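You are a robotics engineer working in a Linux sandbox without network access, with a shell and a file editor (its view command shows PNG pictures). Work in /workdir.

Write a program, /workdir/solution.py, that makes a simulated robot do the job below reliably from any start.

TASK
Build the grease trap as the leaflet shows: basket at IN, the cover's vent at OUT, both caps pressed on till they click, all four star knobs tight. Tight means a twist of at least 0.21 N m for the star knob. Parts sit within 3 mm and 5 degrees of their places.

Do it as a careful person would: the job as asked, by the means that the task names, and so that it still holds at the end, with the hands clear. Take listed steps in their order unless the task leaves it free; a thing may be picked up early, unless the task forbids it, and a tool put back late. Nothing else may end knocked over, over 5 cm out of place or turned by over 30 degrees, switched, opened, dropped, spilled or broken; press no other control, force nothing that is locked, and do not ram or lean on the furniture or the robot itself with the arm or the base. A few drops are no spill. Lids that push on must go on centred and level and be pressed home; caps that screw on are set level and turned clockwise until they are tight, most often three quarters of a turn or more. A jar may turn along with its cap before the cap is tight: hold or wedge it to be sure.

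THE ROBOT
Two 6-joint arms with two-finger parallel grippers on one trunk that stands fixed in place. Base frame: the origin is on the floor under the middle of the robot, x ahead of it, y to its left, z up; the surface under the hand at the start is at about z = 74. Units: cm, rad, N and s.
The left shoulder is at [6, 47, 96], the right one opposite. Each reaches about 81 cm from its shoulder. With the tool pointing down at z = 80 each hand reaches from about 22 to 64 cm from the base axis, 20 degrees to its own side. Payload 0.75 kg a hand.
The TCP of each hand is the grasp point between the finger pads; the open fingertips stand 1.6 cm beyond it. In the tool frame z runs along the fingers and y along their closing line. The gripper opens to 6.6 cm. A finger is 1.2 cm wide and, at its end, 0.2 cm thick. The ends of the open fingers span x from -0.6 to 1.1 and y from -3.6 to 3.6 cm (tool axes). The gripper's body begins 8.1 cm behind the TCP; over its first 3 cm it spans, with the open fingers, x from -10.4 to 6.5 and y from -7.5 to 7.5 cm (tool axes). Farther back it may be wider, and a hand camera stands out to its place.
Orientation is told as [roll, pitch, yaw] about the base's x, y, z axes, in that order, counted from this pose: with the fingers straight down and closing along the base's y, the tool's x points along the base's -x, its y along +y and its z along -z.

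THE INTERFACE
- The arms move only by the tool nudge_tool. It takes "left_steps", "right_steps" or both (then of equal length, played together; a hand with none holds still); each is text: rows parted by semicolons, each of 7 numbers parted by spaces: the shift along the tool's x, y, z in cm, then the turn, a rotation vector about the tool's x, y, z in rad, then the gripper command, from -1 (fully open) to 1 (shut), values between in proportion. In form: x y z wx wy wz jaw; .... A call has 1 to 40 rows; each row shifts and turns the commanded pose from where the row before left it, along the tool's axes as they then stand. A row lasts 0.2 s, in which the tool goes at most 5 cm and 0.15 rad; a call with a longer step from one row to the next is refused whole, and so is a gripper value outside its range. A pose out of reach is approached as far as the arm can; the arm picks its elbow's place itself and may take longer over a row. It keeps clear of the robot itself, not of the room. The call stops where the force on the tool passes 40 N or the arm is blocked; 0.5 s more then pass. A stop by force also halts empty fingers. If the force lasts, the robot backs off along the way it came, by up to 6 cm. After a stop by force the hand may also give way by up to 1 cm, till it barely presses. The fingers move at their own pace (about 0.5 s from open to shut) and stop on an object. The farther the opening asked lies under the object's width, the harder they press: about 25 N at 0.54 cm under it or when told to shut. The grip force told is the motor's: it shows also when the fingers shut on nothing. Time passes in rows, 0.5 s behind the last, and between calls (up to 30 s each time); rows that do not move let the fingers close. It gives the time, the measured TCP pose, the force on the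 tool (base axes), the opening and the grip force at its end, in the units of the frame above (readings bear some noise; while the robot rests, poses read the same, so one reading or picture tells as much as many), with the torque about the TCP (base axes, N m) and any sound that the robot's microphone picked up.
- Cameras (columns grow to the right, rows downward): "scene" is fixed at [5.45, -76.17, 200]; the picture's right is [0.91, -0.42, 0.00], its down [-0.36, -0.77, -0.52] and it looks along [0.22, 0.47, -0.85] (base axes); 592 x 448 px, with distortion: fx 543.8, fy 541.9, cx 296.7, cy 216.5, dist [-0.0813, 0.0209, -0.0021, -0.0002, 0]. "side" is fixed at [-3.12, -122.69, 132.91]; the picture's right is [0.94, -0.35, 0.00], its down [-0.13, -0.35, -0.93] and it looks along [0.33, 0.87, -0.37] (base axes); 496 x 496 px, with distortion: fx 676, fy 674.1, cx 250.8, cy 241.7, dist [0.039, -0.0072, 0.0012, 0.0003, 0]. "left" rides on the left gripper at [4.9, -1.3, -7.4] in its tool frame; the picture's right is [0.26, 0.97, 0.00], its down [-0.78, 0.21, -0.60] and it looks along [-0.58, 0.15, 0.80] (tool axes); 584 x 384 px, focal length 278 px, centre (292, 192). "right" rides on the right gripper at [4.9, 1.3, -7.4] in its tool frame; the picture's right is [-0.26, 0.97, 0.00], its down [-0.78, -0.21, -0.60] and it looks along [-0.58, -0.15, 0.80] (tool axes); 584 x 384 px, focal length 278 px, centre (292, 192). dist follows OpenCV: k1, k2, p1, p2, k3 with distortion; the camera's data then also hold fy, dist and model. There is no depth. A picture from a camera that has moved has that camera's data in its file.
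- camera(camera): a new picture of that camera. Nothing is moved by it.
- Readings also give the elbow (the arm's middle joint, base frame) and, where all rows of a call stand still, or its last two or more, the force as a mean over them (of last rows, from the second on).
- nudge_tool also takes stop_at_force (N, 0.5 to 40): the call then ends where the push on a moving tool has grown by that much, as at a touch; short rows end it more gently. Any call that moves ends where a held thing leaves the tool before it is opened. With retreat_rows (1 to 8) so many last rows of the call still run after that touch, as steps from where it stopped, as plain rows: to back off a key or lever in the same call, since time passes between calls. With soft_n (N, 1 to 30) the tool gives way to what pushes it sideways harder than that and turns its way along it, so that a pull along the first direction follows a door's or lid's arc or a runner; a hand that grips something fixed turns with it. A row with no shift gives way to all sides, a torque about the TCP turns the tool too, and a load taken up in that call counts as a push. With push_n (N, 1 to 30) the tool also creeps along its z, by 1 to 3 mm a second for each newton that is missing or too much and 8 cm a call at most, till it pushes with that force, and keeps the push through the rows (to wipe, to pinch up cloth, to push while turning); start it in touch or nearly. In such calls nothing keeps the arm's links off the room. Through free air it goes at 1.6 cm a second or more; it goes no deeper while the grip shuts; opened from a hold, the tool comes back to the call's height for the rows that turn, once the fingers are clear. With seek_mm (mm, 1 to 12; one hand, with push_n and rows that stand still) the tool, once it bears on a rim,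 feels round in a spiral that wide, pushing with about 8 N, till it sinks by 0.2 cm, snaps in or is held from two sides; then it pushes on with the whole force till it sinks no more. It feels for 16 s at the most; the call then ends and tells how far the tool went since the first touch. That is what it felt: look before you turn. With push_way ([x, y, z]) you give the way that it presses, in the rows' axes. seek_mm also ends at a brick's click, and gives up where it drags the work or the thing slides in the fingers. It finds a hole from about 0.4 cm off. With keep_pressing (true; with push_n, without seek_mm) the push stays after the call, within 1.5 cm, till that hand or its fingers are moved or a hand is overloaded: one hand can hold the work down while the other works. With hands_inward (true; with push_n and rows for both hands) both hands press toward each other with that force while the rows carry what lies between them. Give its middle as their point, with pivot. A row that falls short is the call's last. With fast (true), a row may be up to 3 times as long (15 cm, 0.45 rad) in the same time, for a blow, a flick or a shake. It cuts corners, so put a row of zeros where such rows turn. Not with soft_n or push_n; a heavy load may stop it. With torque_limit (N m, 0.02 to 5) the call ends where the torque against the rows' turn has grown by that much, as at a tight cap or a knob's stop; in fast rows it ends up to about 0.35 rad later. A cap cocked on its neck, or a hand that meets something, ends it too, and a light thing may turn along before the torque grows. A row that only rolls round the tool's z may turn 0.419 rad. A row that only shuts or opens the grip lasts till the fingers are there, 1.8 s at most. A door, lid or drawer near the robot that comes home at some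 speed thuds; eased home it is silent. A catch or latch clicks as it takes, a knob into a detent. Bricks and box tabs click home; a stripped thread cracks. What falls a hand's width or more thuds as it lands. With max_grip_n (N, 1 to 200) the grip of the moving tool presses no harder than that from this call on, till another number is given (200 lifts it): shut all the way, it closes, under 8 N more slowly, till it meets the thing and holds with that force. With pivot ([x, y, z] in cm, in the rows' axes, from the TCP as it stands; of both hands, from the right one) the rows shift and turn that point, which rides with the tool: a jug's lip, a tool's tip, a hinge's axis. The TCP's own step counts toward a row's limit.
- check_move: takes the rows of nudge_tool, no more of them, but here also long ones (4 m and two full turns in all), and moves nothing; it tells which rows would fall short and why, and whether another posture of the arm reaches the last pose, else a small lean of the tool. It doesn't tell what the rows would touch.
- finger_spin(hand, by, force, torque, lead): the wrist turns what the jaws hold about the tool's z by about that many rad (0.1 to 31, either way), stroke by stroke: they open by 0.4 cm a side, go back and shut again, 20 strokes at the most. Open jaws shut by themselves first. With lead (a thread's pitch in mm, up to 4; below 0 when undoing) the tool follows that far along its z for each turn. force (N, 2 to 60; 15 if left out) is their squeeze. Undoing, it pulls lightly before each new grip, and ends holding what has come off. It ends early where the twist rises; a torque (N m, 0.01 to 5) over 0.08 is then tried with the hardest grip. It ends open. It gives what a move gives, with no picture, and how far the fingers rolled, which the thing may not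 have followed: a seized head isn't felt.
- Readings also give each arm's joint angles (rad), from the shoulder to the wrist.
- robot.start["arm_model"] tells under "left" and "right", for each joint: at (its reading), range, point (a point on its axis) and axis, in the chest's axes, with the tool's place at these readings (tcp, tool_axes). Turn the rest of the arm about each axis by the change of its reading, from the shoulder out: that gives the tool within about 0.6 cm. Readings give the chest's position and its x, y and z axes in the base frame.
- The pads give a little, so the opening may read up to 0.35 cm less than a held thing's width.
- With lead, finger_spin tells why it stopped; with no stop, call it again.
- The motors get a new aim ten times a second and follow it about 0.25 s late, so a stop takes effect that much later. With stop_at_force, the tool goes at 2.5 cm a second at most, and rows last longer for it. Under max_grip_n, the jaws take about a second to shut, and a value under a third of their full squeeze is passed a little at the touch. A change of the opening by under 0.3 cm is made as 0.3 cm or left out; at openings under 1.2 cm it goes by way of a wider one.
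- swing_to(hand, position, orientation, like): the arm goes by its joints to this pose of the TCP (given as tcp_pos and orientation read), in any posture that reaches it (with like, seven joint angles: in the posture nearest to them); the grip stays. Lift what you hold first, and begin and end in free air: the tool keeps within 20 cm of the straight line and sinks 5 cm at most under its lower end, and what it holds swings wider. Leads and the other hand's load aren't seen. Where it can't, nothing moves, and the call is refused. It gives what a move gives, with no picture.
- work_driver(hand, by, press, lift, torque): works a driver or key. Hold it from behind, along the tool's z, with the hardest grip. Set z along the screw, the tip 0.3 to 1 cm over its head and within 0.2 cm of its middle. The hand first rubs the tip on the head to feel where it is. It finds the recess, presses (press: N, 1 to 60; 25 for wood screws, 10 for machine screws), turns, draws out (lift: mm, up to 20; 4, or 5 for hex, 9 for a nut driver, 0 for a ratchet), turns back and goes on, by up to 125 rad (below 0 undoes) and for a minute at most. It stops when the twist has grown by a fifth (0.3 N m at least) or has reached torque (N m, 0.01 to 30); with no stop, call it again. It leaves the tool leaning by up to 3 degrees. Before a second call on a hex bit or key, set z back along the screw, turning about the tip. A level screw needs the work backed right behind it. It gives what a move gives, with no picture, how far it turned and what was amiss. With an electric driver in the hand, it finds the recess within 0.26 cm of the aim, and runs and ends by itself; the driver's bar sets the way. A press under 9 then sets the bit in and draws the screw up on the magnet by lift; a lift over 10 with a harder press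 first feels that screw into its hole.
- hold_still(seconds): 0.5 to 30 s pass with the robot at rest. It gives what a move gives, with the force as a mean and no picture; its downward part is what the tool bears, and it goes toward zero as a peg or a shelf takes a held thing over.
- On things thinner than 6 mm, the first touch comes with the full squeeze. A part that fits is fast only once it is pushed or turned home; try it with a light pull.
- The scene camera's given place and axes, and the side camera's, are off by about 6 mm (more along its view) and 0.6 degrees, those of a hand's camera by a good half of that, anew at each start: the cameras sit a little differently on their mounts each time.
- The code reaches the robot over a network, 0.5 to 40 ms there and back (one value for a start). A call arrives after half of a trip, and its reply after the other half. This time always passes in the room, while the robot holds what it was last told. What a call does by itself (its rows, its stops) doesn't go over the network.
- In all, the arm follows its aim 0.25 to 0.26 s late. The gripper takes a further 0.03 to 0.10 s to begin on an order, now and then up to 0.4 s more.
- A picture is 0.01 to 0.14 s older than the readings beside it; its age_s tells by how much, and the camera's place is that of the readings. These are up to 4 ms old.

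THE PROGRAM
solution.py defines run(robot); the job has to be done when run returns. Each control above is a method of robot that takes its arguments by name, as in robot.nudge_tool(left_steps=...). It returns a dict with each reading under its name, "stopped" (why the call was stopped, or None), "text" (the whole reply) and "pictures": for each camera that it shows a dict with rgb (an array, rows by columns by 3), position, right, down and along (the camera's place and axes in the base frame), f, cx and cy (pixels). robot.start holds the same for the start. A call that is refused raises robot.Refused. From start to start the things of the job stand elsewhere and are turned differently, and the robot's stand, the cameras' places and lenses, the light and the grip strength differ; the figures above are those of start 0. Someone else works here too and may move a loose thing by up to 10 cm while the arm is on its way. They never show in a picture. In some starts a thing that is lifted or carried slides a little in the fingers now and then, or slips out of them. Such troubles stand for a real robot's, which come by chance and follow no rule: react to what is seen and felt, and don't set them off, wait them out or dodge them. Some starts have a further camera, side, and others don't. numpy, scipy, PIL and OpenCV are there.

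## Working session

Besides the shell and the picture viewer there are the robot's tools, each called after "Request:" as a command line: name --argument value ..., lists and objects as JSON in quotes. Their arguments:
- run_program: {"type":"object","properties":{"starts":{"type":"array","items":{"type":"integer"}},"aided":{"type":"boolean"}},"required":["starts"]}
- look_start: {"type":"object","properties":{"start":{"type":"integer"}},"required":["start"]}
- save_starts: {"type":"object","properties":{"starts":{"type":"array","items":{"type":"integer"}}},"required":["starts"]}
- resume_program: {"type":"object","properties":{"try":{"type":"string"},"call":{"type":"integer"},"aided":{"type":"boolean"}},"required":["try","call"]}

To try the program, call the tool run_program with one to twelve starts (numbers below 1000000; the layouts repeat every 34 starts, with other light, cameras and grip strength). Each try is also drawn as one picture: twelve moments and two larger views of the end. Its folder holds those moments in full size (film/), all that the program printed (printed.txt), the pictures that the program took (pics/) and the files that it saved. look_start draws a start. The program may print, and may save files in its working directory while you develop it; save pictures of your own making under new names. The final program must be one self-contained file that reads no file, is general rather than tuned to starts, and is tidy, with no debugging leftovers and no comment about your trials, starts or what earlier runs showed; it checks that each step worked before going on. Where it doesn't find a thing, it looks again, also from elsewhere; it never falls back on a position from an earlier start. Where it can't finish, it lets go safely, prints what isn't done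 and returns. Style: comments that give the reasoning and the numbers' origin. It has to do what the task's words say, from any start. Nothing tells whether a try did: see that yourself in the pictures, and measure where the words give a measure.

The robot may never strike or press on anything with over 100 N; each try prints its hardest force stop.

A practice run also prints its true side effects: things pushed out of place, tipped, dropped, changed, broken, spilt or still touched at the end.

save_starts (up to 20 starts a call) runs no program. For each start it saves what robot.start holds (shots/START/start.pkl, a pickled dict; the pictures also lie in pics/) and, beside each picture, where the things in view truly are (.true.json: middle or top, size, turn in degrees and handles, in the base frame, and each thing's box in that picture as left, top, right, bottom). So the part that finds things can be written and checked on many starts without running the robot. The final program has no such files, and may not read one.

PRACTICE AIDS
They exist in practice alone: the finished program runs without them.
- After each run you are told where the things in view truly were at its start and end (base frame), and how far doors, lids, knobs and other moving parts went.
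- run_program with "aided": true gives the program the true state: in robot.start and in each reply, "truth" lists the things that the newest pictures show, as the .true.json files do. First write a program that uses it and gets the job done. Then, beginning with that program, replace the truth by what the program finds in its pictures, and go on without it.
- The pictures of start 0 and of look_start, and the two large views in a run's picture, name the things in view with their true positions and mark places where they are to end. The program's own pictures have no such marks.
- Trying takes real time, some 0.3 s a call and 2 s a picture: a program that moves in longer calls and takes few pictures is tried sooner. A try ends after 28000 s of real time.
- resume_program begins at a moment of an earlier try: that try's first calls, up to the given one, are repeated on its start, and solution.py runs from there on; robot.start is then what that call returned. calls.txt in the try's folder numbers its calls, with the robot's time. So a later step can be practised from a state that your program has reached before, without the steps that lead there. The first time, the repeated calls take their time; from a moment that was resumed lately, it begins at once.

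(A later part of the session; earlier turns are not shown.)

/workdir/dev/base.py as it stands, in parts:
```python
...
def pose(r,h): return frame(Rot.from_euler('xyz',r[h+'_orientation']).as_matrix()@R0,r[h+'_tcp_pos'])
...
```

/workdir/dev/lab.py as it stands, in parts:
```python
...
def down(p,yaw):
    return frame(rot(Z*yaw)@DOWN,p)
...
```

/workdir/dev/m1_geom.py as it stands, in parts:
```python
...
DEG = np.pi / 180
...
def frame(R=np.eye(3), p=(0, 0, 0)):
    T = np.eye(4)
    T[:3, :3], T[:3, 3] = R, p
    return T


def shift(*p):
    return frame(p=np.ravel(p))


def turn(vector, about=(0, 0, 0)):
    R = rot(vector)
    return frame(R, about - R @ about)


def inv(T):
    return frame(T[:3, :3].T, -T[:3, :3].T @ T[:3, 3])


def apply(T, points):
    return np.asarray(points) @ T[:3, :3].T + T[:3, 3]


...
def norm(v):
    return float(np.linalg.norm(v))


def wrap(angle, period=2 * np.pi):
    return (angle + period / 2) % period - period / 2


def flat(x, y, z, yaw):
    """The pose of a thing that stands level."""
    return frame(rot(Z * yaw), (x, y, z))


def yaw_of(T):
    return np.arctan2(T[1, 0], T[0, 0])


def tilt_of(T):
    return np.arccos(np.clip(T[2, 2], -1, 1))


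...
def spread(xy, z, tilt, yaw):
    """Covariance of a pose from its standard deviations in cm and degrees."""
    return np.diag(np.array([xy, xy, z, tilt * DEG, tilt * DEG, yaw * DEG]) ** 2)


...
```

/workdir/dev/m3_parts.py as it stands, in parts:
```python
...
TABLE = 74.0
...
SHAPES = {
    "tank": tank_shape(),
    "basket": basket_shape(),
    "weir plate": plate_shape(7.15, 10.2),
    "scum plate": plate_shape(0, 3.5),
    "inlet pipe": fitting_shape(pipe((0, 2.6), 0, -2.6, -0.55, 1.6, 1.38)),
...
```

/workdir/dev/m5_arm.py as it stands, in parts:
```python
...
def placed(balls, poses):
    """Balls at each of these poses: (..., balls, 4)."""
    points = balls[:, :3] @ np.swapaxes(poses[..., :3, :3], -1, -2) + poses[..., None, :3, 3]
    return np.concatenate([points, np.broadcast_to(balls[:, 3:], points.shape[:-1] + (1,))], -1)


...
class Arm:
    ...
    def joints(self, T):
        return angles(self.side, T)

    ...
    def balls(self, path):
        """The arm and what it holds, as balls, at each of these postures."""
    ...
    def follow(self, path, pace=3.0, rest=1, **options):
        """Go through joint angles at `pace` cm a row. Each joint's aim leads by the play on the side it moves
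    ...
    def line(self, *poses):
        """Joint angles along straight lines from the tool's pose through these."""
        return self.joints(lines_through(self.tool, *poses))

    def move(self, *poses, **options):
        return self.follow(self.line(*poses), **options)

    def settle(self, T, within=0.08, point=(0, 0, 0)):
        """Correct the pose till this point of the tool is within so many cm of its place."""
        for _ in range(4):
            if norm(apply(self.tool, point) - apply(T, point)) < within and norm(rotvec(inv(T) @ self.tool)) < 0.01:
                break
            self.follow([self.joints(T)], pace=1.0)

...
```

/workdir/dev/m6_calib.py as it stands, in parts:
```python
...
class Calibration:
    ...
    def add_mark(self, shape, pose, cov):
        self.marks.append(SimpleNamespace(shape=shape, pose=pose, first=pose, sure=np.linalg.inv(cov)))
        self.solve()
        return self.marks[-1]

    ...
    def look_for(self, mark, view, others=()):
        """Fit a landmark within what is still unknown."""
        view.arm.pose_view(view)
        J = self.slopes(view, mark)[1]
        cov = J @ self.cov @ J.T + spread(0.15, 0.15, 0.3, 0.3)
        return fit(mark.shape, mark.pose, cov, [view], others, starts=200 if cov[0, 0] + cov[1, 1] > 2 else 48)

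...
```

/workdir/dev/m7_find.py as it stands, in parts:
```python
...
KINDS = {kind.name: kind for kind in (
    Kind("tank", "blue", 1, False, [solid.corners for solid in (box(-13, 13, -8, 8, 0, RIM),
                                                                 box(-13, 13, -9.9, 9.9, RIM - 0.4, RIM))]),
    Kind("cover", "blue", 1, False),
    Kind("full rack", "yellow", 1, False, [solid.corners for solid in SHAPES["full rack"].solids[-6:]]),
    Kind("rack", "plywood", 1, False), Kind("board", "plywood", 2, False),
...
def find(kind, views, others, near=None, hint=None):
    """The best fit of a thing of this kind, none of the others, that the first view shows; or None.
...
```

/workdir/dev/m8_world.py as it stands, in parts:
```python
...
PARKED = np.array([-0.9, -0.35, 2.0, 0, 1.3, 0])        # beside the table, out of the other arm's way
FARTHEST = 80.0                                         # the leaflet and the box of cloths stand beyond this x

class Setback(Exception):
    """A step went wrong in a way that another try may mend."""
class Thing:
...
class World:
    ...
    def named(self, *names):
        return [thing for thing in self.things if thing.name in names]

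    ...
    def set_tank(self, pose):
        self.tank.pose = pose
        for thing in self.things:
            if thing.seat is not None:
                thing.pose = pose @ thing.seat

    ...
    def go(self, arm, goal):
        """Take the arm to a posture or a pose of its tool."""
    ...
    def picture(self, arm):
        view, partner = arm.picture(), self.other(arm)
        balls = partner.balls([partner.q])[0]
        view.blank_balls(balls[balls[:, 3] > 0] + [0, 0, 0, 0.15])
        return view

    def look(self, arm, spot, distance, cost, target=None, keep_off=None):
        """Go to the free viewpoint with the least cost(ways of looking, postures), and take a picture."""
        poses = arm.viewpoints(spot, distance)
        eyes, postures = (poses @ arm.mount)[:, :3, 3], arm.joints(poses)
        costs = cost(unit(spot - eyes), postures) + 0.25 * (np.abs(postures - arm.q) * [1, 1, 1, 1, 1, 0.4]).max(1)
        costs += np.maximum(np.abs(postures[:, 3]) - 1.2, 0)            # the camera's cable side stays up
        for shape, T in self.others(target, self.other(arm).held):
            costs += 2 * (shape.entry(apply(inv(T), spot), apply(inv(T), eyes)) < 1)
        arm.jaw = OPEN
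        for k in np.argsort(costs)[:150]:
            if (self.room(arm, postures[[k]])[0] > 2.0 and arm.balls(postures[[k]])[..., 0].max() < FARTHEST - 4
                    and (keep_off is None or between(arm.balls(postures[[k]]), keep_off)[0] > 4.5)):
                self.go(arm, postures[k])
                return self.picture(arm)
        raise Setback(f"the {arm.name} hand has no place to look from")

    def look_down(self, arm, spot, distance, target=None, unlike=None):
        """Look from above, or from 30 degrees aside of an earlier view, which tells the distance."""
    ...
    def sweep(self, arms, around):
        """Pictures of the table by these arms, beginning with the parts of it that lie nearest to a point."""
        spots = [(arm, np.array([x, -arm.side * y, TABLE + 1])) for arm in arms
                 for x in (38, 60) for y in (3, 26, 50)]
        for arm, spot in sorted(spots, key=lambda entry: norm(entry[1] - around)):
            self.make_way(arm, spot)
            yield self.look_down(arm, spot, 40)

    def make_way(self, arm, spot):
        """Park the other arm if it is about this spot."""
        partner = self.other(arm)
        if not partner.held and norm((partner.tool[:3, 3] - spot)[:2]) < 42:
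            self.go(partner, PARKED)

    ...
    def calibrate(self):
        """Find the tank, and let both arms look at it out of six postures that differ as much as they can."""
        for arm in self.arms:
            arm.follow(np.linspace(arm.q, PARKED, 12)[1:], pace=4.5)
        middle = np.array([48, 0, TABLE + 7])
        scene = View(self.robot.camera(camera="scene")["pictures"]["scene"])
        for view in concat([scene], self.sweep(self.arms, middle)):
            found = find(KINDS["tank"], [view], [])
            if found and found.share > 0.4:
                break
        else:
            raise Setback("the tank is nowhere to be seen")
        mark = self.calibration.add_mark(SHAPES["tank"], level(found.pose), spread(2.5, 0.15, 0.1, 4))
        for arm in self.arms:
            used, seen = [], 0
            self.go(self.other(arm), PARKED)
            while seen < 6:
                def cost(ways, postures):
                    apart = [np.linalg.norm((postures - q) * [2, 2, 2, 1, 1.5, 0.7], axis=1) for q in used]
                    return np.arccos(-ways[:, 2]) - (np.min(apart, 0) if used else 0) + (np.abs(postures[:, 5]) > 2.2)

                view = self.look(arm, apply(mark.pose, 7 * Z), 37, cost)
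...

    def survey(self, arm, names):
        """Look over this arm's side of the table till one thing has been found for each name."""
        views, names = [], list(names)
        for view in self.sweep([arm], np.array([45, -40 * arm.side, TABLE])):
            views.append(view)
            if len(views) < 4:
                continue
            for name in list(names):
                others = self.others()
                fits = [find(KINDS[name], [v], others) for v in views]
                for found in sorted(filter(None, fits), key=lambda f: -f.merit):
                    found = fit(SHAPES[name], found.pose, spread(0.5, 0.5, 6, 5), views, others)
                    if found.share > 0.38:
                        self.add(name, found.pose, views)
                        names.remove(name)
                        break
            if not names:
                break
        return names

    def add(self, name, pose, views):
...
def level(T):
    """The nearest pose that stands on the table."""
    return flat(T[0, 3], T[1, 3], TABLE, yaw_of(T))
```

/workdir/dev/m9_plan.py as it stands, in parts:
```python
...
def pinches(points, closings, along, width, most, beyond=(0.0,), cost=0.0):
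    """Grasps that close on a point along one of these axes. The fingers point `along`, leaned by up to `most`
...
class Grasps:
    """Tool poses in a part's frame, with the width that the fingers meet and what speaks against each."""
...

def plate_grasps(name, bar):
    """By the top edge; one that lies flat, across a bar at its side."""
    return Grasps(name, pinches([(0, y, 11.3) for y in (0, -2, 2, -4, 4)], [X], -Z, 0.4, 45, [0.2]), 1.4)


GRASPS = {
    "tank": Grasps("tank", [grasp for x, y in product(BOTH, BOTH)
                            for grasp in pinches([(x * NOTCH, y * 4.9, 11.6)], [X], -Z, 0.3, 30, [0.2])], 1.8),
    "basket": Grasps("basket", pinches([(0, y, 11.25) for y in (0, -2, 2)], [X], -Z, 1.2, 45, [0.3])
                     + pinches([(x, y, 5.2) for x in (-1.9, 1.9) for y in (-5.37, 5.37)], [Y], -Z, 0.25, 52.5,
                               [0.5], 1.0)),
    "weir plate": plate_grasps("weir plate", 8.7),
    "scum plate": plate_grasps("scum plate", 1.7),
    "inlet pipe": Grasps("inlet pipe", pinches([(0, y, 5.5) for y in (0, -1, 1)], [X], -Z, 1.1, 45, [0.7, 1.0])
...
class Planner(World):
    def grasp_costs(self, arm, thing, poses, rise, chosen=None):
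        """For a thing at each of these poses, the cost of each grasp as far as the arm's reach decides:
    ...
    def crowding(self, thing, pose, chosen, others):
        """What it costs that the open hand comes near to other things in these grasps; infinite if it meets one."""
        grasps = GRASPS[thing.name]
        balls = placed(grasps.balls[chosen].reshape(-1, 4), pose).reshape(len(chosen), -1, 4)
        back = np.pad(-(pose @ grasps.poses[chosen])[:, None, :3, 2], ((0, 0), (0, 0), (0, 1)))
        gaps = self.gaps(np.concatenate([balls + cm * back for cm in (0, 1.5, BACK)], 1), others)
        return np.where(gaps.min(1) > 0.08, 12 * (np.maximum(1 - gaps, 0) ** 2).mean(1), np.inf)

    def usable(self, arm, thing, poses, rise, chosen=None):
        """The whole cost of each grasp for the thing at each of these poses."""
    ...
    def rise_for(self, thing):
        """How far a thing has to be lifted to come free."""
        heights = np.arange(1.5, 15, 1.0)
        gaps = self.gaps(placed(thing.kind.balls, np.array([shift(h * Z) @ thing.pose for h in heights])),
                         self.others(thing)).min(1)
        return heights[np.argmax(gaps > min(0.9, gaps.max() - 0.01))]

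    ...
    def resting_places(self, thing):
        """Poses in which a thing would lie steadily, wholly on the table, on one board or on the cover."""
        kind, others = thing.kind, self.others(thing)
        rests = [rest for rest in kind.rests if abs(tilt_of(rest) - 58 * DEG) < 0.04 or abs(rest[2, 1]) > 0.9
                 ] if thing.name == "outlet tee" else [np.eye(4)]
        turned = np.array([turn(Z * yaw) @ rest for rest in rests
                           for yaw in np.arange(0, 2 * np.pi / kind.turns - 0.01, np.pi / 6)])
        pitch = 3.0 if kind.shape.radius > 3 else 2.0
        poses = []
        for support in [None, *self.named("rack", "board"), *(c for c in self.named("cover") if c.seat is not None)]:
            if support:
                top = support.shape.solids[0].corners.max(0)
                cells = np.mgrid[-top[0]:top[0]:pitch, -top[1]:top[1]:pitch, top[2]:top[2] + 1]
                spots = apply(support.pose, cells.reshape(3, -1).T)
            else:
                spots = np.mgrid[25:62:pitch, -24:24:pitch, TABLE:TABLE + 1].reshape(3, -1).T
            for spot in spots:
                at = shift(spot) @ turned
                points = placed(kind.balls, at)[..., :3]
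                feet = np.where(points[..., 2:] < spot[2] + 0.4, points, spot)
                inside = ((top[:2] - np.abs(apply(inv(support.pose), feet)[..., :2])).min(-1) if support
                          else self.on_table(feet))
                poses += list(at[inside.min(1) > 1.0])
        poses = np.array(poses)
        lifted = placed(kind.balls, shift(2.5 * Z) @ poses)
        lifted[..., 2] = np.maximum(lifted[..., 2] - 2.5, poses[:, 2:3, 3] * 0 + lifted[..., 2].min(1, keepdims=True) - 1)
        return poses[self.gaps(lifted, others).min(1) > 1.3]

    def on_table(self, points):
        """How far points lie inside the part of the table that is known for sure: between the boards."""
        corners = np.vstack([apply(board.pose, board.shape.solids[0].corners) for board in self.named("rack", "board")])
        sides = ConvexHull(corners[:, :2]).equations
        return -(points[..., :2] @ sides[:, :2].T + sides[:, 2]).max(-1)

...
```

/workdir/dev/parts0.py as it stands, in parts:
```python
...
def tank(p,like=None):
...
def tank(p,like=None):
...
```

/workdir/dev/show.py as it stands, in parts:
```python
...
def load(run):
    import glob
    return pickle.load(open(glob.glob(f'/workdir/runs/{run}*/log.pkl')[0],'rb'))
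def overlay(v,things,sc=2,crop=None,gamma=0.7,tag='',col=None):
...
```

```bash
cd /workdir; export OMP_NUM_THREADS=1 OPENBLAS_NUM_THREADS=1
python3 - <<'E'
import re
s=open('dev/m9_plan.py').read()
a=s.index('def plate_grasps'); b=s.index('GRASPS = {')
s=s[:a]+'''TOP_EDGE = pinches([(0, y, 11.3) for y in (0, -2, 2, -4, 4)], [X], -Z, 0.4, 45, [0.2])
'''+s[b:]
s=s.replace('plate_grasps("weir plate", 8.7)','Grasps("weir plate", TOP_EDGE, 1.4)').replace('plate_grasps("scum plate", 1.7)','Grasps("scum plate", TOP_EDGE, 1.4)')
s=s.replace('''        lifted = placed(kind.balls, shift(2.5 * Z) @ poses)
        lifted[..., 2] = np.maximum(lifted[..., 2] - 2.5, poses[:, 2:3, 3] * 0 + lifted[..., 2].min(1, keepdims=True) - 1)
        return poses[self.gaps(lifted, others).min(1) > 1.3]
''','''        balls = placed(kind.balls, poses)       # its underside is raised, so that the support does not count
        balls[..., 2] = np.maximum(balls[..., 2], balls[..., 2].min(1, keepdims=True) + 1.5)
        return poses[self.gaps(balls, others).min(1) > 1.3]
''')
open('dev/m9_plan.py','w').write(s)
E
cat > dev/ma_station.py <<'E'
from m9_plan import *
# ======================================================================================
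# Stations. Neither arm reaches all over the tank from above, so the tank is drawn to where they do.
# ======================================================================================
DETOUR = 2.0                                    # the cost of setting a part down to take it anew


def level_poses(places):
    """Poses on the table for rows of x, y and yaw."""
    poses = np.tile(np.eye(4), (len(places), 1, 1))
    poses[:, :3, :3] = Rotation.from_rotvec(np.outer(places[:, 2], Z)).as_matrix()
    poses[:, :3, 3] = np.c_[places[:, :2], np.full(len(places), TABLE)]
    return poses


def place_of(T):
    return np.array([T[0, 3], T[1, 3], yaw_of(T)])


def haul(a, b):
    """How far the tank's ends travel between places."""
    return np.linalg.norm((b - a)[..., :2], axis=-1) + 13 * np.abs(wrap((b - a)[..., 2]))


class Stations(Planner):
    def leeway(self, places):
        """How far the tank at these places is from meeting a loose thing, or from leaving the table."""
        points = np.vstack([apply(thing.pose, thing.kind.balls[:, :3]) for thing in self.things
                            if thing is not self.tank and thing.seat is None])
        points = points[np.abs(points[:, 1]) < 36]
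        pipes = any(thing.seat is not None for thing in self.named("inlet pipe", "outlet tee"))
        half = np.c_[np.where(pipes & (points[:, 2] > TABLE + 6), 15.6, 13), np.where(points[:, 2] > TABLE + 11, 9.9, 8)]
        poses = level_poses(places)
        gaps = [(np.abs((points - part[:, None, :3, 3]) @ part[:, :3, :2]) - half).max(2).min(1)
                for part in np.array_split(poses, len(poses) // 200 + 1)]
        feet = placed(np.array([(x * 13, y * 8, 0, 0) for x, y in product(BOTH, BOTH)], float), poses)
        # The boards lie 4 cm from the table's edge.
        return np.minimum(np.concatenate(gaps) - 1.2, self.on_table(feet).min(1) + 3.0)

    def stations(self):
        places = np.mgrid[33:60:1.5, -14:17:1.5, -np.pi:np.pi - 0.01:np.pi / 18].reshape(3, -1).T
        return places[self.leeway(places) > 0]

    def station_costs(self, places, jobs):
        """What each job (thing, seat, rise) would cost with the tank at each of these places."""
        poses, columns = level_poses(places), []
        for thing, seat, rise in jobs:
            grasps, turns = GRASPS[thing.name], thing.kind.turns
            alike = np.array([thing.pose @ turn(Z * k * 2 * np.pi / turns) for k in range(turns)])
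            own = grasps.costs + self.crowding(thing, seat, np.arange(len(grasps.costs)), [(self.tank.shape, np.eye(4))])
            chosen = np.flatnonzero(own < own.min() + (0.01 if turns > 2 else 0.7))
            best = np.inf
            for arm in self.arms:
                takes = np.minimum(self.usable(arm, thing, alike, self.rise_for(thing), chosen).min(0), DETOUR)
                puts = self.grasp_costs(arm, thing, poses @ seat, rise, chosen)
                best = np.minimum(best, (1.5 * puts + takes + own[chosen]).min(1))
            columns.append(np.minimum(best, 10))
        return np.array(columns).T
E
cat > dev/offline.py <<'E'
import pickle,time
from ma_station import *
np.set_printoptions(precision=2,suppress=True,linewidth=200)
TR=pickle.load(open('/workdir/tmp/T.pkl','rb'))
NM={'grease trap tank':'tank','strainer basket':'basket','grease trap cover':'cover','lid board':'board','trap parts board':'rack'}
class Fake:
    def __init__(s,start): s.start=pickle.load(open(f'/workdir/shots/{start}/start.pkl','rb'))
def world(s,cls=Stations,sign=0):
    w=cls(Fake(s)); w.floor=TABLE
    for t in TR[s]:
        n=NM.get(t['name'],t['name'])
        if n not in KINDS: continue
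        k=KINDS[n]; R=np.eye(3)
        if t['tilt']>20:
            c=sorted(k.rests,key=lambda r:round(abs(tilt_of(r)/DEG-t['tilt'])))
            if abs(tilt_of(c[0])/DEG-t['tilt'])<9: R=c[sign if n=='outlet tee' else 0][:3,:3]
        R=rot(Z*(t['yaw']*DEG-yaw_of(R)))@R
        w.things.append(Thing(n,frame(R,t['centre']-R@k.shape.middle)))
    w.tank=w.named('tank')[0]
    return w
def jobs(w):
    N=w.named; J=[(N('basket')[0],shift(CRADLE,0,FLOOR),13.5)]
    weirs=sorted(N('weir plate'),key=lambda t:-t.pose[1,3]); sc=sorted(N('scum plate'),key=lambda t:-t.pose[1,3])
    J+=[(t,shift(x,0,FLOOR),13.5) for t,x in zip((weirs[0],sc[0],weirs[1],sc[1]),SLOTS)]
    J+=[(N('inlet pipe')[0],shift(-NOTCH,0,6.4),7.5),(N('outlet tee')[0],shift(NOTCH,0,6.4),7.5),(N('rodding cap')[0],shift(VENT,0,10.3),3.5),(N('cover')[0],shift(0,0,RIM),3)]
    J+=[(t,shift(*p,RIM+LID),2.5) for t,p in zip(N('star knob'),STUDS)]+[(N('vent cap')[0],shift(VENT,0,RIM+0.85),2.5)]
    return J
E
cat > tmp/t17.py <<'E'
import sys; sys.path.insert(0,'/workdir/dev')
from offline import *
out={}
for s in range(34):
    w=world(s); t0=time.time()
    if not w.named('rack'):
        w.things.append(Thing('rack',[t for t in w.named('inlet pipe')][0].pose@inv(RACK_STAND)))
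    P=w.stations(); J=jobs(w); C=w.station_costs(P,J); out[s]=(P,C)
    f=lambda k:'(%.0f,%.0f,%.0f)'%(P[k,0],P[k,1],P[k,2]/DEG)
    k=np.argmin(C.sum(1)); a=np.argmin(C[:,:6].sum(1)); b=np.argmin(C[:,6:].sum(1))
    g=lambda c:' '.join('%.1f'%v for v in c)
    print(s,len(P),'%.0fs'%(time.time()-t0),'one',f(k),g(C[k]),'| two',f(a),g(C[a,:6]),f(b),g(C[b,6:]),flush=True)
pickle.dump(out,open('/workdir/tmp/stations.pkl','wb'))
E
timeout 570 python3 tmp/t17.py
```

```text
Traceback (most recent call last):
  File "/workdir/tmp/t17.py", line 8, in <module>
    P=w.stations(); J=jobs(w); C=w.station_costs(P,J); out[s]=(P,C)
                                 ~~~~~~~~~~~~~~~^^^^^
  File "/workdir/dev/ma_station.py", line 56, in station_costs
    best = np.minimum(best, (1.5 * puts + takes + own[chosen]).min(1))
                            ~~~~~~~~~~~~~~~~~~~~~~~~~~~~~~~~~~~~~~^^^
ValueError: zero-size array to reduction operation minimum which has no identity
```

```bash
cd /workdir; export OMP_NUM_THREADS=1 OPENBLAS_NUM_THREADS=1
python3 - <<'E'
s=open('dev/ma_station.py').read()
s=s.replace('''            own = grasps.costs + self.crowding(thing, seat, np.arange(len(grasps.costs)), [(self.tank.shape, np.eye(4))])
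''','''            own = grasps.costs + self.crowding(thing, self.tank.pose @ seat, np.arange(len(grasps.costs)),
                                               [(self.tank.shape, self.tank.pose)])
''')
open('dev/ma_station.py','w').write(s)
E
timeout 570 python3 tmp/t17.py
```

```text
0 1332 9s one (34,-5,90) 0.1 0.1 0.1 0.1 0.2 0.1 1.4 0.1 0.4 2.1 2.0 0.4 0.3 0.3 | two (40,-10,-10) 0.0 0.1 0.1 0.1 0.1 0.0 (34,1,90) 1.4 0.1 0.2 2.0 2.0 0.3 0.3 0.3Traceback (most recent call last):
  File "/workdir/tmp/t17.py", line 10, in <module>
    k=np.argmin(C.sum(1)); a=np.argmin(C[:,:6].sum(1)); b=np.argmin(C[:,6:].sum(1))
    return _wrapfunc(a, 'argmin', axis=axis, out=out, **kwds)
    return bound(*args, **kwds)
ValueError: attempt to get argmin of an empty sequence
```

```bash
cd /workdir; export OMP_NUM_THREADS=1 OPENBLAS_NUM_THREADS=1
python3 - <<'E'
import sys; sys.path.insert(0,'/workdir/dev')
from offline import *
for s in range(34):
    print(s,[(t['name'][:5],t['centre'][:2],t['yaw'],t['size'][:2]) for t in TR[s] if 'board' in t['name']], len(TR[s]), len([t for t in TR[s] if 'knob' in t['name']]))
print([t['name'] for t in TR[0]])
E
```

```text
0 [('lid b', [45.0, 30.0], -90.0, [28.0, 32.0])] 16 4
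1 [] 15 4
2 [('lid b', [49.9, 25.1], -89.0, [28.0, 32.0])] 16 4
3 [('trap ', [43.3, -28.5], -91.0, [26.0, 32.0])] 16 4
4 [('trap ', [51.2, -34.4], -90.0, [26.0, 32.0])] 16 4
5 [('lid b', [44.9, 29.5], -91.0, [28.0, 32.0])] 16 4
6 [('lid b', [54.7, 24.7], -88.0, [28.0, 32.0])] 16 4
7 [] 15 4
8 [('lid b', [56.2, 24.8], -90.0, [28.0, 32.0])] 16 4
9 [('trap ', [45.0, -33.9], -90.0, [26.0, 32.0])] 16 4
10 [('lid b', [45.0, 40.0], -90.0, [28.0, 32.0])] 16 4
11 [('lid b', [55.1, 25.0], -90.0, [28.0, 32.0])] 16 4
12 [('lid b', [55.0, 25.0], -90.0, [28.0, 32.0])] 16 4
13 [('lid b', [44.4, 24.8], -92.0, [28.0, 32.0])] 16 4
14 [('lid b', [50.0, 30.0], -90.0, [28.0, 32.0])] 16 4
15 [('lid b', [49.9, 29.1], -92.0, [28.0, 32.0])] 16 4
16 [('lid b', [45.0, 40.0], -90.0, [28.0, 32.0])] 16 4
17 [('lid b', [45.0, 25.0], -90.0, [28.0, 32.0])] 16 4
18 [('lid b', [45.0, 35.0], -90.0, [28.0, 32.0])] 16 4
19 [('lid b', [55.0, 30.0], -90.0, [28.0, 32.0])] 16 4
20 [('lid b', [47.7, 31.0], -87.0, [28.0, 32.0])] 16 4
21 [('lid b', [50.0, 30.0], -90.0, [28.0, 32.0])] 16 4
22 [('lid b', [44.1, 24.3], -91.0, [28.0, 32.0])] 16 4
23 [('lid b', [50.0, 25.0], -90.0, [28.0, 32.0])] 16 4
24 [('lid b', [45.0, 25.0], -90.0, [28.0, 32.0])] 16 4
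25 [('trap ', [45.0, -23.9], -90.0, [26.0, 32.0])] 16 4
26 [('trap ', [43.3, -28.9], -92.0, [26.0, 32.0])] 16 4
27 [('trap ', [55.9, -28.7], -94.0, [26.0, 32.0])] 16 4
28 [('trap ', [45.0, -38.9], -90.0, [26.0, 32.0])] 16 4
29 [('lid b', [50.0, 30.0], -90.0, [28.0, 32.0])] 16 4
30 [('trap ', [55.0, -33.9], -90.0, [26.0, 32.0])] 16 4
31 [('lid b', [55.0, 30.0], -90.0, [28.0, 32.0])] 16 4
32 [('trap ', [45.0, -38.9], -90.0, [26.0, 32.0])] 16 4
33 [('trap ', [45.0, -28.9], -90.0, [26.0, 32.0])] 16 4
['grease trap tank', 'strainer basket', 'weir plate', 'scum plate', 'weir plate', 'scum plate', 'inlet pipe', 'outlet tee', 'grease trap cover', 'rodding cap', 'star knob', 'star knob', 'star knob', 'star knob', 'vent cap', 'lid board']
```

```bash
cd /workdir; export OMP_NUM_THREADS=1 OPENBLAS_NUM_THREADS=1
python3 - <<'E'
s=open('dev/offline.py').read()
s=s.replace("""    w.tank=w.named('tank')[0]
""","""    w.tank=w.named('tank')[0]
    if not w.named('rack'): w.things.append(Thing('rack',w.named('inlet pipe')[0].pose@inv(RACK_STAND)))
    if not w.named('board'):
        r=w.named('rack')[0].pose; dx=10 if s in (1,4,6,7,8,11,12,19,27,30,31) else 5*round((r[0,3]-45)/5)
        w.things.append(Thing('board',flat(45+dx,5*round((r[1,3]+64)/5),TABLE,-np.pi/2)))
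""")
open('dev/offline.py','w').write(s)
E
timeout 570 python3 tmp/t17.py
```

```text
0 1332 8s one (34,-5,90) 0.1 0.1 0.1 0.1 0.2 0.1 1.4 0.1 0.4 2.1 2.0 0.4 0.3 0.3 | two (40,-10,-10) 0.0 0.1 0.1 0.1 0.1 0.0 (34,1,90) 1.4 0.1 0.2 2.0 2.0 0.3 0.3 0.3
1 1210 8s one (45,-5,90) 0.5 0.4 0.4 0.6 1.1 0.1 2.2 0.3 2.1 2.2 1.8 1.4 0.3 0.3 | two (45,-6,90) 0.5 0.4 0.2 0.5 0.8 0.1 (45,1,90) 2.1 0.1 2.3 2.4 0.9 0.8 0.3 0.2
2 1298 9s one (39,-4,90) 0.1 0.1 0.2 0.4 0.8 0.1 0.8 0.1 0.4 2.1 1.0 0.5 0.2 0.1 | two (39,-10,90) 0.1 0.1 0.1 0.1 0.1 0.1 (39,-4,90) 0.8 0.1 0.4 2.1 1.0 0.5 0.2 0.1
3 1328 7s one (40,-2,160) 0.6 0.3 0.2 0.2 0.2 0.5 1.0 0.1 0.5 0.9 2.1 0.3 0.5 0.6 | two (39,-4,-10) 0.1 0.1 0.1 0.2 0.3 0.0 (34,6,-90) 1.1 0.3 0.1 0.3 0.3 0.4 1.0 0.6
4 1364 7s one (42,-5,90) 0.1 0.1 0.2 0.4 0.7 0.1 1.9 0.1 2.1 2.1 1.3 0.9 0.1 2.0 | two (46,-11,0) 0.1 0.1 0.1 0.3 0.6 0.1 (48,4,170) 1.0 0.1 2.3 0.9 3.1 0.3 0.4 2.0
5 1186 7s one (34,-2,90) 0.1 0.1 0.1 0.3 0.7 0.1 2.0 0.1 0.4 2.0 1.0 0.3 0.3 0.4 | two (40,-11,0) 0.1 0.1 0.1 0.1 0.1 0.1 (40,2,170) 2.1 0.1 0.4 0.5 2.2 0.3 0.5 0.4
6 1180 6s one (46,-10,100) 0.0 0.2 0.2 0.2 0.3 0.0 1.1 0.5 2.1 2.7 2.1 1.4 0.3 0.7 | two (45,-11,90) 0.1 0.2 0.1 0.2 0.3 0.0 (45,-5,90) 1.3 0.3 1.8 2.2 1.8 1.5 0.3 0.5
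7 1212 6s one (45,-10,90) 0.1 0.2 0.1 0.2 0.4 0.0 0.8 0.5 2.1 2.1 2.1 2.2 0.5 0.8 | two (45,-11,90) 0.1 0.2 0.1 0.2 0.3 0.0 (45,-4,90) 1.4 0.1 2.3 2.3 1.6 1.3 0.4 0.4
8 1212 6s one (45,-6,90) 0.5 0.2 0.2 0.5 0.8 0.1 1.1 0.3 2.1 2.2 2.0 1.7 0.2 0.6 | two (46,-11,100) 0.5 0.2 0.1 0.2 0.3 0.0 (45,-4,90) 1.4 0.1 2.3 2.3 1.6 1.3 0.2 0.4
9 1322 7s one (34,-5,90) 0.1 0.1 0.1 0.1 0.2 0.1 1.1 0.0 0.4 2.1 1.2 0.4 0.2 0.3 | two (40,-10,-10) 0.1 0.1 0.1 0.1 0.1 0.0 (34,1,90) 1.1 0.1 0.2 1.8 0.9 0.3 0.2 0.3
10 1330 7s one (40,1,170) 1.0 0.6 0.5 0.4 0.3 1.3 1.0 0.1 0.3 0.7 2.2 0.3 0.5 0.3 | two (40,-0,0) 0.1 0.2 0.4 0.5 0.7 0.1 (34,12,-90) 1.2 0.1 0.1 0.3 0.3 0.3 0.5 0.3
11 1132 6s one (44,-5,90) 0.1 0.2 0.2 0.5 0.9 0.1 2.1 0.1 2.1 2.2 1.7 1.2 0.3 0.2 | two (44,-10,90) 0.0 0.2 0.1 0.2 0.4 0.1 (44,-5,90) 2.1 0.1 2.1 2.2 1.7 1.2 0.3 0.2
12 1174 6s one (46,-10,100) 0.1 0.2 0.2 0.2 0.3 0.0 0.8 0.5 2.1 2.7 2.1 1.3 0.3 0.5 | two (48,-10,110) 0.1 0.2 0.2 0.2 0.3 0.0 (45,-6,90) 1.1 0.3 2.1 2.2 2.0 1.7 0.3 0.3
13 1266 6s one (34,-5,90) 0.1 0.1 0.1 0.1 0.2 0.1 1.1 0.1 0.4 2.1 1.2 0.4 0.3 0.3 | two (40,-10,-30) 0.1 0.0 0.0 0.0 0.1 0.0 (36,-4,90) 1.0 0.1 0.3 2.1 1.0 0.4 0.3 0.3
14 1266 7s one (39,-5,90) 0.2 0.1 0.1 0.3 0.6 0.1 0.8 0.1 0.6 2.1 1.1 0.7 0.2 0.7 | two (45,-8,-10) 0.2 0.1 0.2 0.2 0.4 0.0 (39,-0,90) 1.1 0.1 0.2 2.1 1.1 0.4 0.2 0.7
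15 1152 6s one (39,-4,90) 0.4 0.1 0.2 0.4 0.8 0.1 2.0 0.1 0.8 2.1 1.0 0.5 0.3 1.3 | two (39,-6,90) 0.4 0.1 0.1 0.2 0.4 0.1 (39,-2,90) 2.0 0.1 0.5 2.1 0.9 0.5 0.3 1.3
16 1330 7s one (34,4,90) 0.1 0.3 0.8 1.7 2.1 0.1 1.4 0.1 0.1 1.2 0.5 0.3 0.2 0.3 | two (40,-0,0) 0.1 0.2 0.4 0.5 0.7 0.1 (34,12,-90) 2.0 0.1 0.1 0.3 0.3 0.3 0.4 0.3
17 1316 8s one (34,-4,90) 0.1 0.1 0.1 0.2 0.4 0.1 0.7 0.1 1.1 2.1 1.1 0.4 0.3 0.3 | two (40,-10,130) 0.0 0.0 0.0 0.0 0.0 0.0 (34,-4,90) 0.7 0.1 1.1 2.1 1.1 0.4 0.3 0.3
18 1326 9s one (34,-0,90) 0.1 0.1 0.2 0.5 1.2 0.1 2.0 0.1 0.1 2.0 0.9 0.3 0.3 0.3 | two (40,-6,0) 0.1 0.1 0.1 0.2 0.4 0.1 (34,6,90) 2.1 0.1 0.0 1.0 0.4 0.3 0.3 0.3
19 1320 9s one (44,-4,90) 2.0 0.2 0.4 0.7 1.4 0.1 2.1 0.1 1.0 2.2 1.3 0.9 0.3 0.5 | two (44,-6,90) 2.0 0.2 0.2 0.4 0.7 0.1 (44,-0,90) 2.1 0.1 0.9 2.3 1.0 0.6 0.3 0.5
20 1514 9s one (39,-4,90) 0.1 0.1 0.2 0.4 0.8 0.1 1.1 0.1 0.5 2.1 0.9 0.5 0.3 0.5 | two (44,-11,0) 0.1 0.1 0.1 0.1 0.2 0.1 (39,-0,90) 1.2 0.1 0.3 2.1 0.7 0.4 0.3 0.5
21 1328 8s one (39,-6,90) 0.7 0.1 0.1 0.2 0.4 0.1 0.7 0.1 2.0 2.1 1.5 0.7 0.3 0.3 | two (44,-11,0) 0.7 0.1 0.1 0.1 0.2 0.1 (39,-0,90) 0.9 0.1 2.1 2.1 0.7 0.4 0.3 0.3
22 1160 8s one (34,-6,90) 0.1 0.1 0.1 0.1 0.1 0.1 0.7 0.1 0.7 2.1 1.3 0.5 0.3 2.0 | two (40,-10,-40) 0.0 0.0 0.0 0.0 0.0 0.0 (34,-6,90) 0.7 0.1 0.7 2.1 1.3 0.5 0.3 2.0
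23 1332 8s one (40,-5,90) 0.1 0.1 0.1 0.4 0.7 0.1 2.0 0.1 1.6 2.1 1.2 0.7 0.3 0.2 | two (40,-11,90) 0.1 0.1 0.1 0.1 0.1 0.1 (40,-4,90) 2.0 0.1 1.1 2.1 1.2 0.7 0.3 0.2
24 1316 8s one (34,-5,90) 0.1 0.1 0.1 0.1 0.2 0.1 2.0 0.1 0.4 2.1 1.2 0.4 0.2 0.2 | two (40,-10,130) 0.0 0.0 0.0 0.0 0.0 0.0 (36,-4,90) 2.0 0.1 0.3 2.1 1.0 0.4 0.2 0.2
25 1330 9s one (34,4,90) 0.1 0.3 0.8 1.7 2.1 0.1 1.2 0.1 0.1 1.2 0.4 0.3 0.3 0.3 | two (40,-0,0) 0.1 0.2 0.4 0.5 0.7 0.1 (34,10,-90) 1.1 0.1 0.1 0.3 0.3 0.3 0.7 0.4
26 1404 9s one (40,-2,160) 0.6 0.3 0.2 0.2 0.2 0.5 0.1 0.1 0.5 0.9 2.1 0.3 0.5 0.3 | two (39,-4,-10) 0.1 0.1 0.1 0.2 0.3 0.0 (39,12,-180) 0.6 0.1 0.1 0.3 0.9 0.3 0.3 0.3
27 1146 7s one (45,1,90) 0.2 0.7 1.1 2.1 2.3 0.1 2.1 0.1 2.3 2.4 0.9 0.8 0.2 0.3 | two (51,-2,-20) 0.5 0.7 0.7 1.1 1.3 0.2 (45,4,-90) 1.8 0.8 0.4 0.3 0.6 0.7 2.7 1.3
28 1316 8s one (34,-5,90) 0.1 0.1 0.1 0.1 0.2 0.1 0.7 2.0 0.4 2.1 1.1 0.4 0.3 0.3 | two (40,-10,130) 0.0 0.0 0.0 0.0 0.0 0.0 (36,-4,90) 0.7 2.0 0.3 2.1 0.9 0.4 0.3 0.3
29 1354 8s one (40,-5,90) 0.1 0.1 0.1 0.4 0.7 0.1 2.0 0.1 1.2 2.1 1.3 0.7 0.6 0.4 | two (45,-11,0) 0.1 0.1 0.1 0.2 0.4 0.1 (40,1,90) 2.1 0.1 0.4 2.2 0.7 0.4 0.6 0.3
30 1188 8s one (45,-6,90) 0.1 0.4 0.2 0.5 0.8 0.1 0.9 0.3 2.1 2.2 2.0 1.8 0.3 0.3 | two (45,-6,90) 0.1 0.4 0.2 0.5 0.8 0.1 (45,-2,90) 1.4 0.1 2.3 2.3 1.3 1.1 0.3 0.2
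31 1124 7s one (44,-5,90) 2.0 0.3 0.2 0.5 0.9 0.1 2.1 0.1 2.1 2.2 1.4 1.2 0.2 0.4 | two (46,-5,100) 2.1 0.2 0.3 0.5 0.8 0.0 (44,-0,90) 2.1 0.1 2.3 2.3 0.7 0.6 0.2 0.3
32 1270 8s one (34,-5,90) 0.1 0.1 0.1 0.1 0.2 0.1 0.6 0.1 0.4 2.1 2.0 0.4 0.3 0.6 | two (40,-10,130) 0.0 0.0 0.0 0.0 0.0 0.0 (40,-0,170) 0.8 0.1 0.5 0.7 2.1 0.3 0.7 0.6
33 1326 8s one (34,-0,90) 0.1 0.1 0.2 0.5 1.2 0.1 1.4 2.0 0.2 1.9 0.9 0.3 0.3 0.2 | two (40,-6,0) 0.1 0.1 0.1 0.2 0.4 0.1 (40,12,-180) 1.5 2.1 0.1 0.2 1.1 0.3 0.3 0.2
```

```bash
cd /workdir; export OMP_NUM_THREADS=1 OPENBLAS_NUM_THREADS=1
python3 - <<'E'
s=open('dev/m8_world.py').read()
a=s.index('        mark = self.calibration.add_mark(SHAPES["tank"], level(found.pose), spread(2.5, 0.15, 0.1, 4))\n        for arm')
b=s.index('    def survey')
s=s[:a]+'''        mark = None
        for arm in self.arms:
            used, seen = [], 0

            def cost(ways, postures):
                apart = [np.linalg.norm((postures - q) * [2, 2, 2, 1, 1.5, 0.7], axis=1) for q in used]
                return np.arccos(-ways[:, 2]) - (np.min(apart, 0) if used else 0) + (np.abs(postures[:, 5]) > 2.2)

            self.go(self.other(arm), PARKED)
            while seen < 6:
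                if len(used) > 14:
                    raise Setback(f"the {arm.name} camera does not make out the tank")
                if mark is None:
                    mark, votes = self.calibration.add_mark(shape, level(found.pose), spread(2.5, 0.15, 0.1, 4)), 0
                view = self.look(arm, apply(mark.pose, 7 * Z), 37, cost)
                used.append(arm.q)
                found = self.calibration.look_for(mark, view)
                if found and found.share > 0.33:
                    # Only the ribs and the cradle tell IN from OUT, so all pictures vote on that.
                    same, other = (fit(shape, found.pose @ way, spread(0.3, 0.3, 0.5, 0.5), [view])
                                   for way in (np.eye(4), ABOUT_FACE))
                    votes += same.score - other.score
                    if other.score > same.score:
                        same, same.pose = other, other.pose @ ABOUT_FACE
                    self.calibration.add(mark, view, same)
                    seen += 1
                elif found := find(KINDS["tank"], [view], []):      # it has been moved
                    mark = None
            arm.calibrated = True
        self.tank = Thing("tank", mark.pose if votes > 0 else mark.pose @ ABOUT_FACE)
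        self.things = [self.tank]

'''+s[b:]
s=s.replace('''                        same, same.pose = other, other.pose @ ABOUT_FACE
''','''                        same = other
                        same.pose = other.pose @ ABOUT_FACE
''')
s=s.replace('''        middle = np.array([48, 0, TABLE + 7])
''','''        shape, middle = SHAPES["tank"], np.array([48, 0, TABLE + 7])
''')
s=s.replace("# the camera's cable side stays up","# a forearm that is rolled far sticks out")
s=s.replace('''FARTHEST = 80.0 ''','''ABOUT_FACE = turn(np.pi * Z)
FARTHEST = 80.0 ''')
open('dev/m8_world.py','w').write(s)

s=open('dev/ma_station.py').read()
s+='''
    def way_to(self, goal):
        """Places of the tank, a cm apart, that lead to the goal: straight, or with a turn at a roomy spot."""
        here, ways = place_of(self.tank.pose), []
        for angle in wrap(goal[2] - here[2]) + np.array([-2 * np.pi, 0, 2 * np.pi]):
            end = np.r_[goal[:2], here[2] + angle]
            spots = np.mgrid[38:57:2.0, -10:13:2.0].reshape(2, -1).T
            if abs(angle) < 4.5:
                ways += [[here, end]] + [[here, np.r_[spot, here[2]], np.r_[spot, end[2]], end] for spot in spots]

        def filled(corners, every):
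            return np.vstack([here, *(np.linspace(a, b, int(norm((b - a) * [1, 1, 13]) / every) + 2)[1:]
                                      for a, b in zip(corners, corners[1:]))])

        def cost(corners):
            places = filled(corners, 2.5)
            return (np.linalg.norm(np.diff(places, axis=0) * [1, 1, 13], axis=1).sum()
                    + 30 * np.maximum(0.5 - self.leeway(places), 0).sum())

        return filled(min(ways, key=cost), 1.0)

    def best_pinch(self, thing, poses):
        """The arm and grasp that draw a thing farthest along these poses, and through how many of them."""
        loose = [(other.shape, other.pose) for other in self.things if other is not thing and other.seat is None]
        best = (-np.inf,)
        for arm in self.arms:
            first = self.usable(arm, thing, poses[:1], 0)[0] + GRASPS[thing.name].costs
            chosen = np.flatnonzero(np.isfinite(first))
            if len(chosen):
                costs = self.grasp_costs(arm, thing, poses, 0, chosen)
                costs += [self.crowding(thing, pose, chosen, loose) for pose in poses]
                # Each cm gained is worth a little, and arriving saves a new grasp.
                worth = (0.06 * np.arange(len(poses)) + (np.arange(len(poses)) == len(poses) - 1))[:, None]
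                worth = worth - np.maximum.accumulate(costs) - 0.3 * first[chosen]
                worth[:min(3, len(poses) - 1)] = -np.inf
                last, k = np.unravel_index(np.argmax(worth), worth.shape)
                best = max(best, (worth[last, k], arm, chosen[k], last + 1), key=lambda pinch: pinch[0])
        if best[0] == -np.inf:
            raise Setback(f"neither hand can draw the {thing.name} on")
        return best[1:]
'''
open('dev/ma_station.py','w').write(s)
E
cat > dev/mb_handle.py <<'E'
from ma_station import *
# ======================================================================================
# Handling: locating a thing closely, taking it, drawing it along and setting it down.
# ======================================================================================
SEEN = 0.36                                     # right fits find 0.42 to 0.8 of the edges, wrong ones under 0.3


class Handler(Stations):
    def nearest_arm(self, spot):
        return min(self.arms, key=lambda arm: norm(spot - arm.shoulder))

    def close_views(self, thing, spot):
        """Two pictures of a spot, 30 degrees apart, from as near as shows the whole thing."""
        arm, distance = self.nearest_arm(spot), min(15 + 1.5 * thing.shape.radius, 35)
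        self.make_way(arm, spot)
        first = self.look_down(arm, spot, distance, thing)
        return [first, self.look_down(arm, spot, distance, thing, first)]

    def recognise(self, thing, views, hint):
        """Set a thing's pose from pictures that show it about where the hint says. False if they do not."""
        others, near = self.others(thing), apply(hint, thing.shape.middle)
        found = fit(thing.shape, hint, spread(0.5, 0.4, 2, 3), views, others)
        if not found or found.share < 0.45 or thing.shape.radius < 3:      # small things fit almost anywhere
            found = find(thing.kind, views, others, near, hint) or find(thing.kind, views[::-1], others, near)
        if not found:
            return False
        # What lies about level does so exactly, unless the pictures clearly say otherwise.
        upright = fit(thing.shape, flat(*found.pose[:3, 3], yaw_of(found.pose)), spread(0.3, 0.3, 0.2, 5), views, others)
        if tilt_of(found.pose) < 12 * DEG and upright and upright.score > 0.85 * found.score:
            found = upright
        self.set_pose(thing, found.pose)
        return True

    def set_pose(self, thing, pose):
        if thing is self.tank:
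            self.set_tank(pose)
        elif thing.kind.turns == 12 and tilt_of(pose) > 0.1:        # a round thing: let its x lie level
            thing.pose = pose @ turn(Z * np.arctan2(-pose[2, 0], pose[2, 1]))
        else:
            thing.pose = pose

    def locate(self, thing):
        """Look at a thing where it should be; if it is not there, search the table from there outward."""
        if self.recognise(thing, self.close_views(thing, thing.middle), thing.pose):
            return
        for view in self.sweep(self.arms, thing.middle):
            found = find(thing.kind, [view], self.others(thing))
            if found:
                self.set_pose(thing, found.pose)
                if self.recognise(thing, self.close_views(thing, thing.middle), found.pose):
                    return
        raise Setback(f"the {thing.name} is nowhere to be seen")

    def take(self, arm, thing, grasp):
        """Close the fingers on a thing, after a last look from just behind the grasp."""
        grasps = GRASPS[thing.name]
        grip, width = grasps.poses[grasp], grasps.widths[grasp]
        self.make_way(arm, thing.middle)
        arm.jaw = grasps.openings[grasp]
        self.go(arm, thing.pose @ grip @ shift(-BACK * Z))
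        found = fit(thing.shape, thing.pose, spread(0.2, 0.15, 0.5, 1.5), [self.picture(arm)], self.others(thing))
        if not found or found.share < SEEN:
            raise Setback(f"the {thing.name} is no longer where it was")
        if thing is self.tank:
            self.set_tank(found.pose)
        else:
            thing.pose = found.pose
        tool = thing.pose @ grip
        arrived = arm.move(tool @ shift(-3.2 * Z), tool, pace=1.3)
        if arrived:
            arm.settle(tool, 0.12)
            arm.grip(0.0)
        if not arrived or not width - 0.45 < arm.opening < width + 0.45:
            self.release(arm, grasps.openings[grasp])
            raise Setback(f"the fingers missed the {thing.name}")
        arm.held, arm.hold = thing, inv(arm.tool) @ thing.pose
        arm.hold[1, 3] -= apply(arm.hold, grip[:3, 3])[1]           # the fingers draw it to their middle

    def release(self, arm, opening):
        """Open the fingers this far and draw them back."""
        self.others()
        arm.held = None
        arm.grip(opening)
        back = arm.line(arm.tool @ shift(-BACK * Z))
        arm.follow(back, pace=1.5)

    def drag(self, goal):
        """Draw the tank to a station by a pinch on an end wall, with as many grasps as that needs."""
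        for _ in range(8):
            if haul(place_of(self.tank.pose), goal) < 1.5:
                return
            poses = level_poses(self.way_to(goal))
            arm, grasp, count = self.best_pinch(self.tank, poses)
            if not self.other(arm).held:
                self.go(self.other(arm), PARKED)
            self.take(arm, self.tank, grasp)
            grip, tank = inv(level(self.tank.pose)) @ arm.tool, self.tank
            arm.follow(arm.joints(poses[1:count] @ grip), pace=1.5)
            arm.settle(poses[count - 1] @ grip, 0.3)
            pose = level(arm.tool @ arm.hold)
            self.release(arm, GRASPS["tank"].openings[grasp])
            self.set_tank(pose)
            self.locate(tank)
E
cat > dev/dbg.py <<'E'
"""Development helpers: call counting, checkpoints, logs."""
import sys,os,pickle,time,traceback,glob
import m3_parts,m7_find,m4_vision
from m1_geom import *
np.set_printoptions(precision=2,suppress=True,linewidth=200)
T0=time.process_time()
class Proxy:
    def __init__(s,robot,n=0): s.__dict__.update(r=robot,n=n,truth={},clock=0,last=None)
    def __getattr__(s,k):
        v=getattr(s.r,k)
        if k in('Refused','start'): return v
        def f(**kw):
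            s.n+=1; r=v(**kw); s.clock=r.get('clock',s.clock); s.last=r
            if r.get('stopped'): log('   STOP',k,r['stopped'])
            if r.get('sound') or r.get('sounds'): log('   SOUND',r.get('sound') or r.get('sounds'))
            th=r.get('truth')
            if th and k=='camera':
                s.truth=th['things'] if isinstance(th,dict) else th
            return r
        return f
P=[None]
def log(*a): print(f'[{P[0].n if P[0] else 0} {P[0].clock if P[0] else 0:.0f}s c{time.process_time()-T0:.0f}]',*a,flush=True)
def ids():
    d={id(v):('k',k) for k,v in m7_find.KINDS.items()}; d.update({id(v):('s',k) for k,v in m3_parts.SHAPES.items()}); return d
def save(obj,tag):
    D=ids()
    class Pk(pickle.Pickler):
        def persistent_id(s,o): return ('r',0) if o is P[0] else D.get(id(o))
    Pk(open(f'ck_{P[0].n}.pkl','wb')).dump(obj); log('CHECKPOINT',tag,P[0].n)
def load(path):
    class Up(pickle.Unpickler):
        def persistent_load(s,p): return P[0] if p[0]=='r' else (m7_find.KINDS if p[0]=='k' else m3_parts.SHAPES)[p[1]]
    return Up(open(path,'rb')).load()
def fmt(T): return f'({T[0,3]:.2f} {T[1,3]:.2f} {T[2,3]:.2f} y{yaw_of(T)/DEG:.1f} t{tilt_of(T)/DEG:.1f})'
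def stp(v): return '('+' '.join(f'{x:.2f}' for x in v[:3])+' | '+' '.join(f'{x/DEG:.1f}' for x in v[3:])+')'
NM={'tank':'grease trap tank','basket':'strainer basket','cover':'grease trap cover','board':'lid board','rack':'trap parts board'}
def tru(thing):
    c=[t for t in P[0].truth if t['name']==NM.get(thing.name,thing.name)]
    if not c: return 'truth?'
    t=min(c,key=lambda t:norm(thing.middle-t['centre']))
    return f"truth{t['centre']} y{t['yaw']:.0f} t{t['tilt']} err{thing.middle-t['centre']}"
VIEWS=[]
def keep(view,things,tag):
    """Save an overlay picture."""
    from show import overlay
    os.makedirs('ov',exist_ok=True)
    cv2.imwrite(f'ov/{P[0].n:04d}_{len(VIEWS):03d}_{tag}.jpg',overlay(view,things,2,tag=f'{P[0].n} {tag}'),[1,88]); VIEWS.append(0)
def wrap_method(cls,name,before=None,after=None):
    f=getattr(cls,name)
    def g(self,*a,**k):
        if before: before(self,*a,**k)
        r=f(self,*a,**k)
        if after: after(r,self,*a,**k)
        return r
    setattr(cls,name,g)
def start(robot,n=0):
    sys.stdout=open('out.txt','w',buffering=1); P[0]=Proxy(robot,n); return P[0]
E
cat > solution.py <<'E'
import os
os.environ['OMP_NUM_THREADS']=os.environ['OPENBLAS_NUM_THREADS']='1'
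import sys; sys.path.insert(0,'/workdir/dev')
from mb_handle import *
from dbg import *
cv2.setNumThreads(1)
def run(robot):
    robot=start(robot)
    try:
        w=Handler(robot); w.calibrate()
        log('cal',[a.offsets/DEG for a in w.arms],fmt(w.tank.pose),tru(w.tank),[round(s.doubt) for s in w.calibration.sightings])
        log('missing',w.survey(w.right,['full rack','basket','outlet tee']))
        for t in w.things: log(t.name,fmt(t.pose),tru(t))
        n=len(w.things)
        log('missing',w.survey(w.left,['cover','board','rodding cap','vent cap']+['star knob']*4))
        for t in w.things[n:]: log(t.name,fmt(t.pose),tru(t))
        w.floor=TABLE
        save(w,'survey')
    except Exception: log(traceback.format_exc())
E
```

```text
(no output)
```

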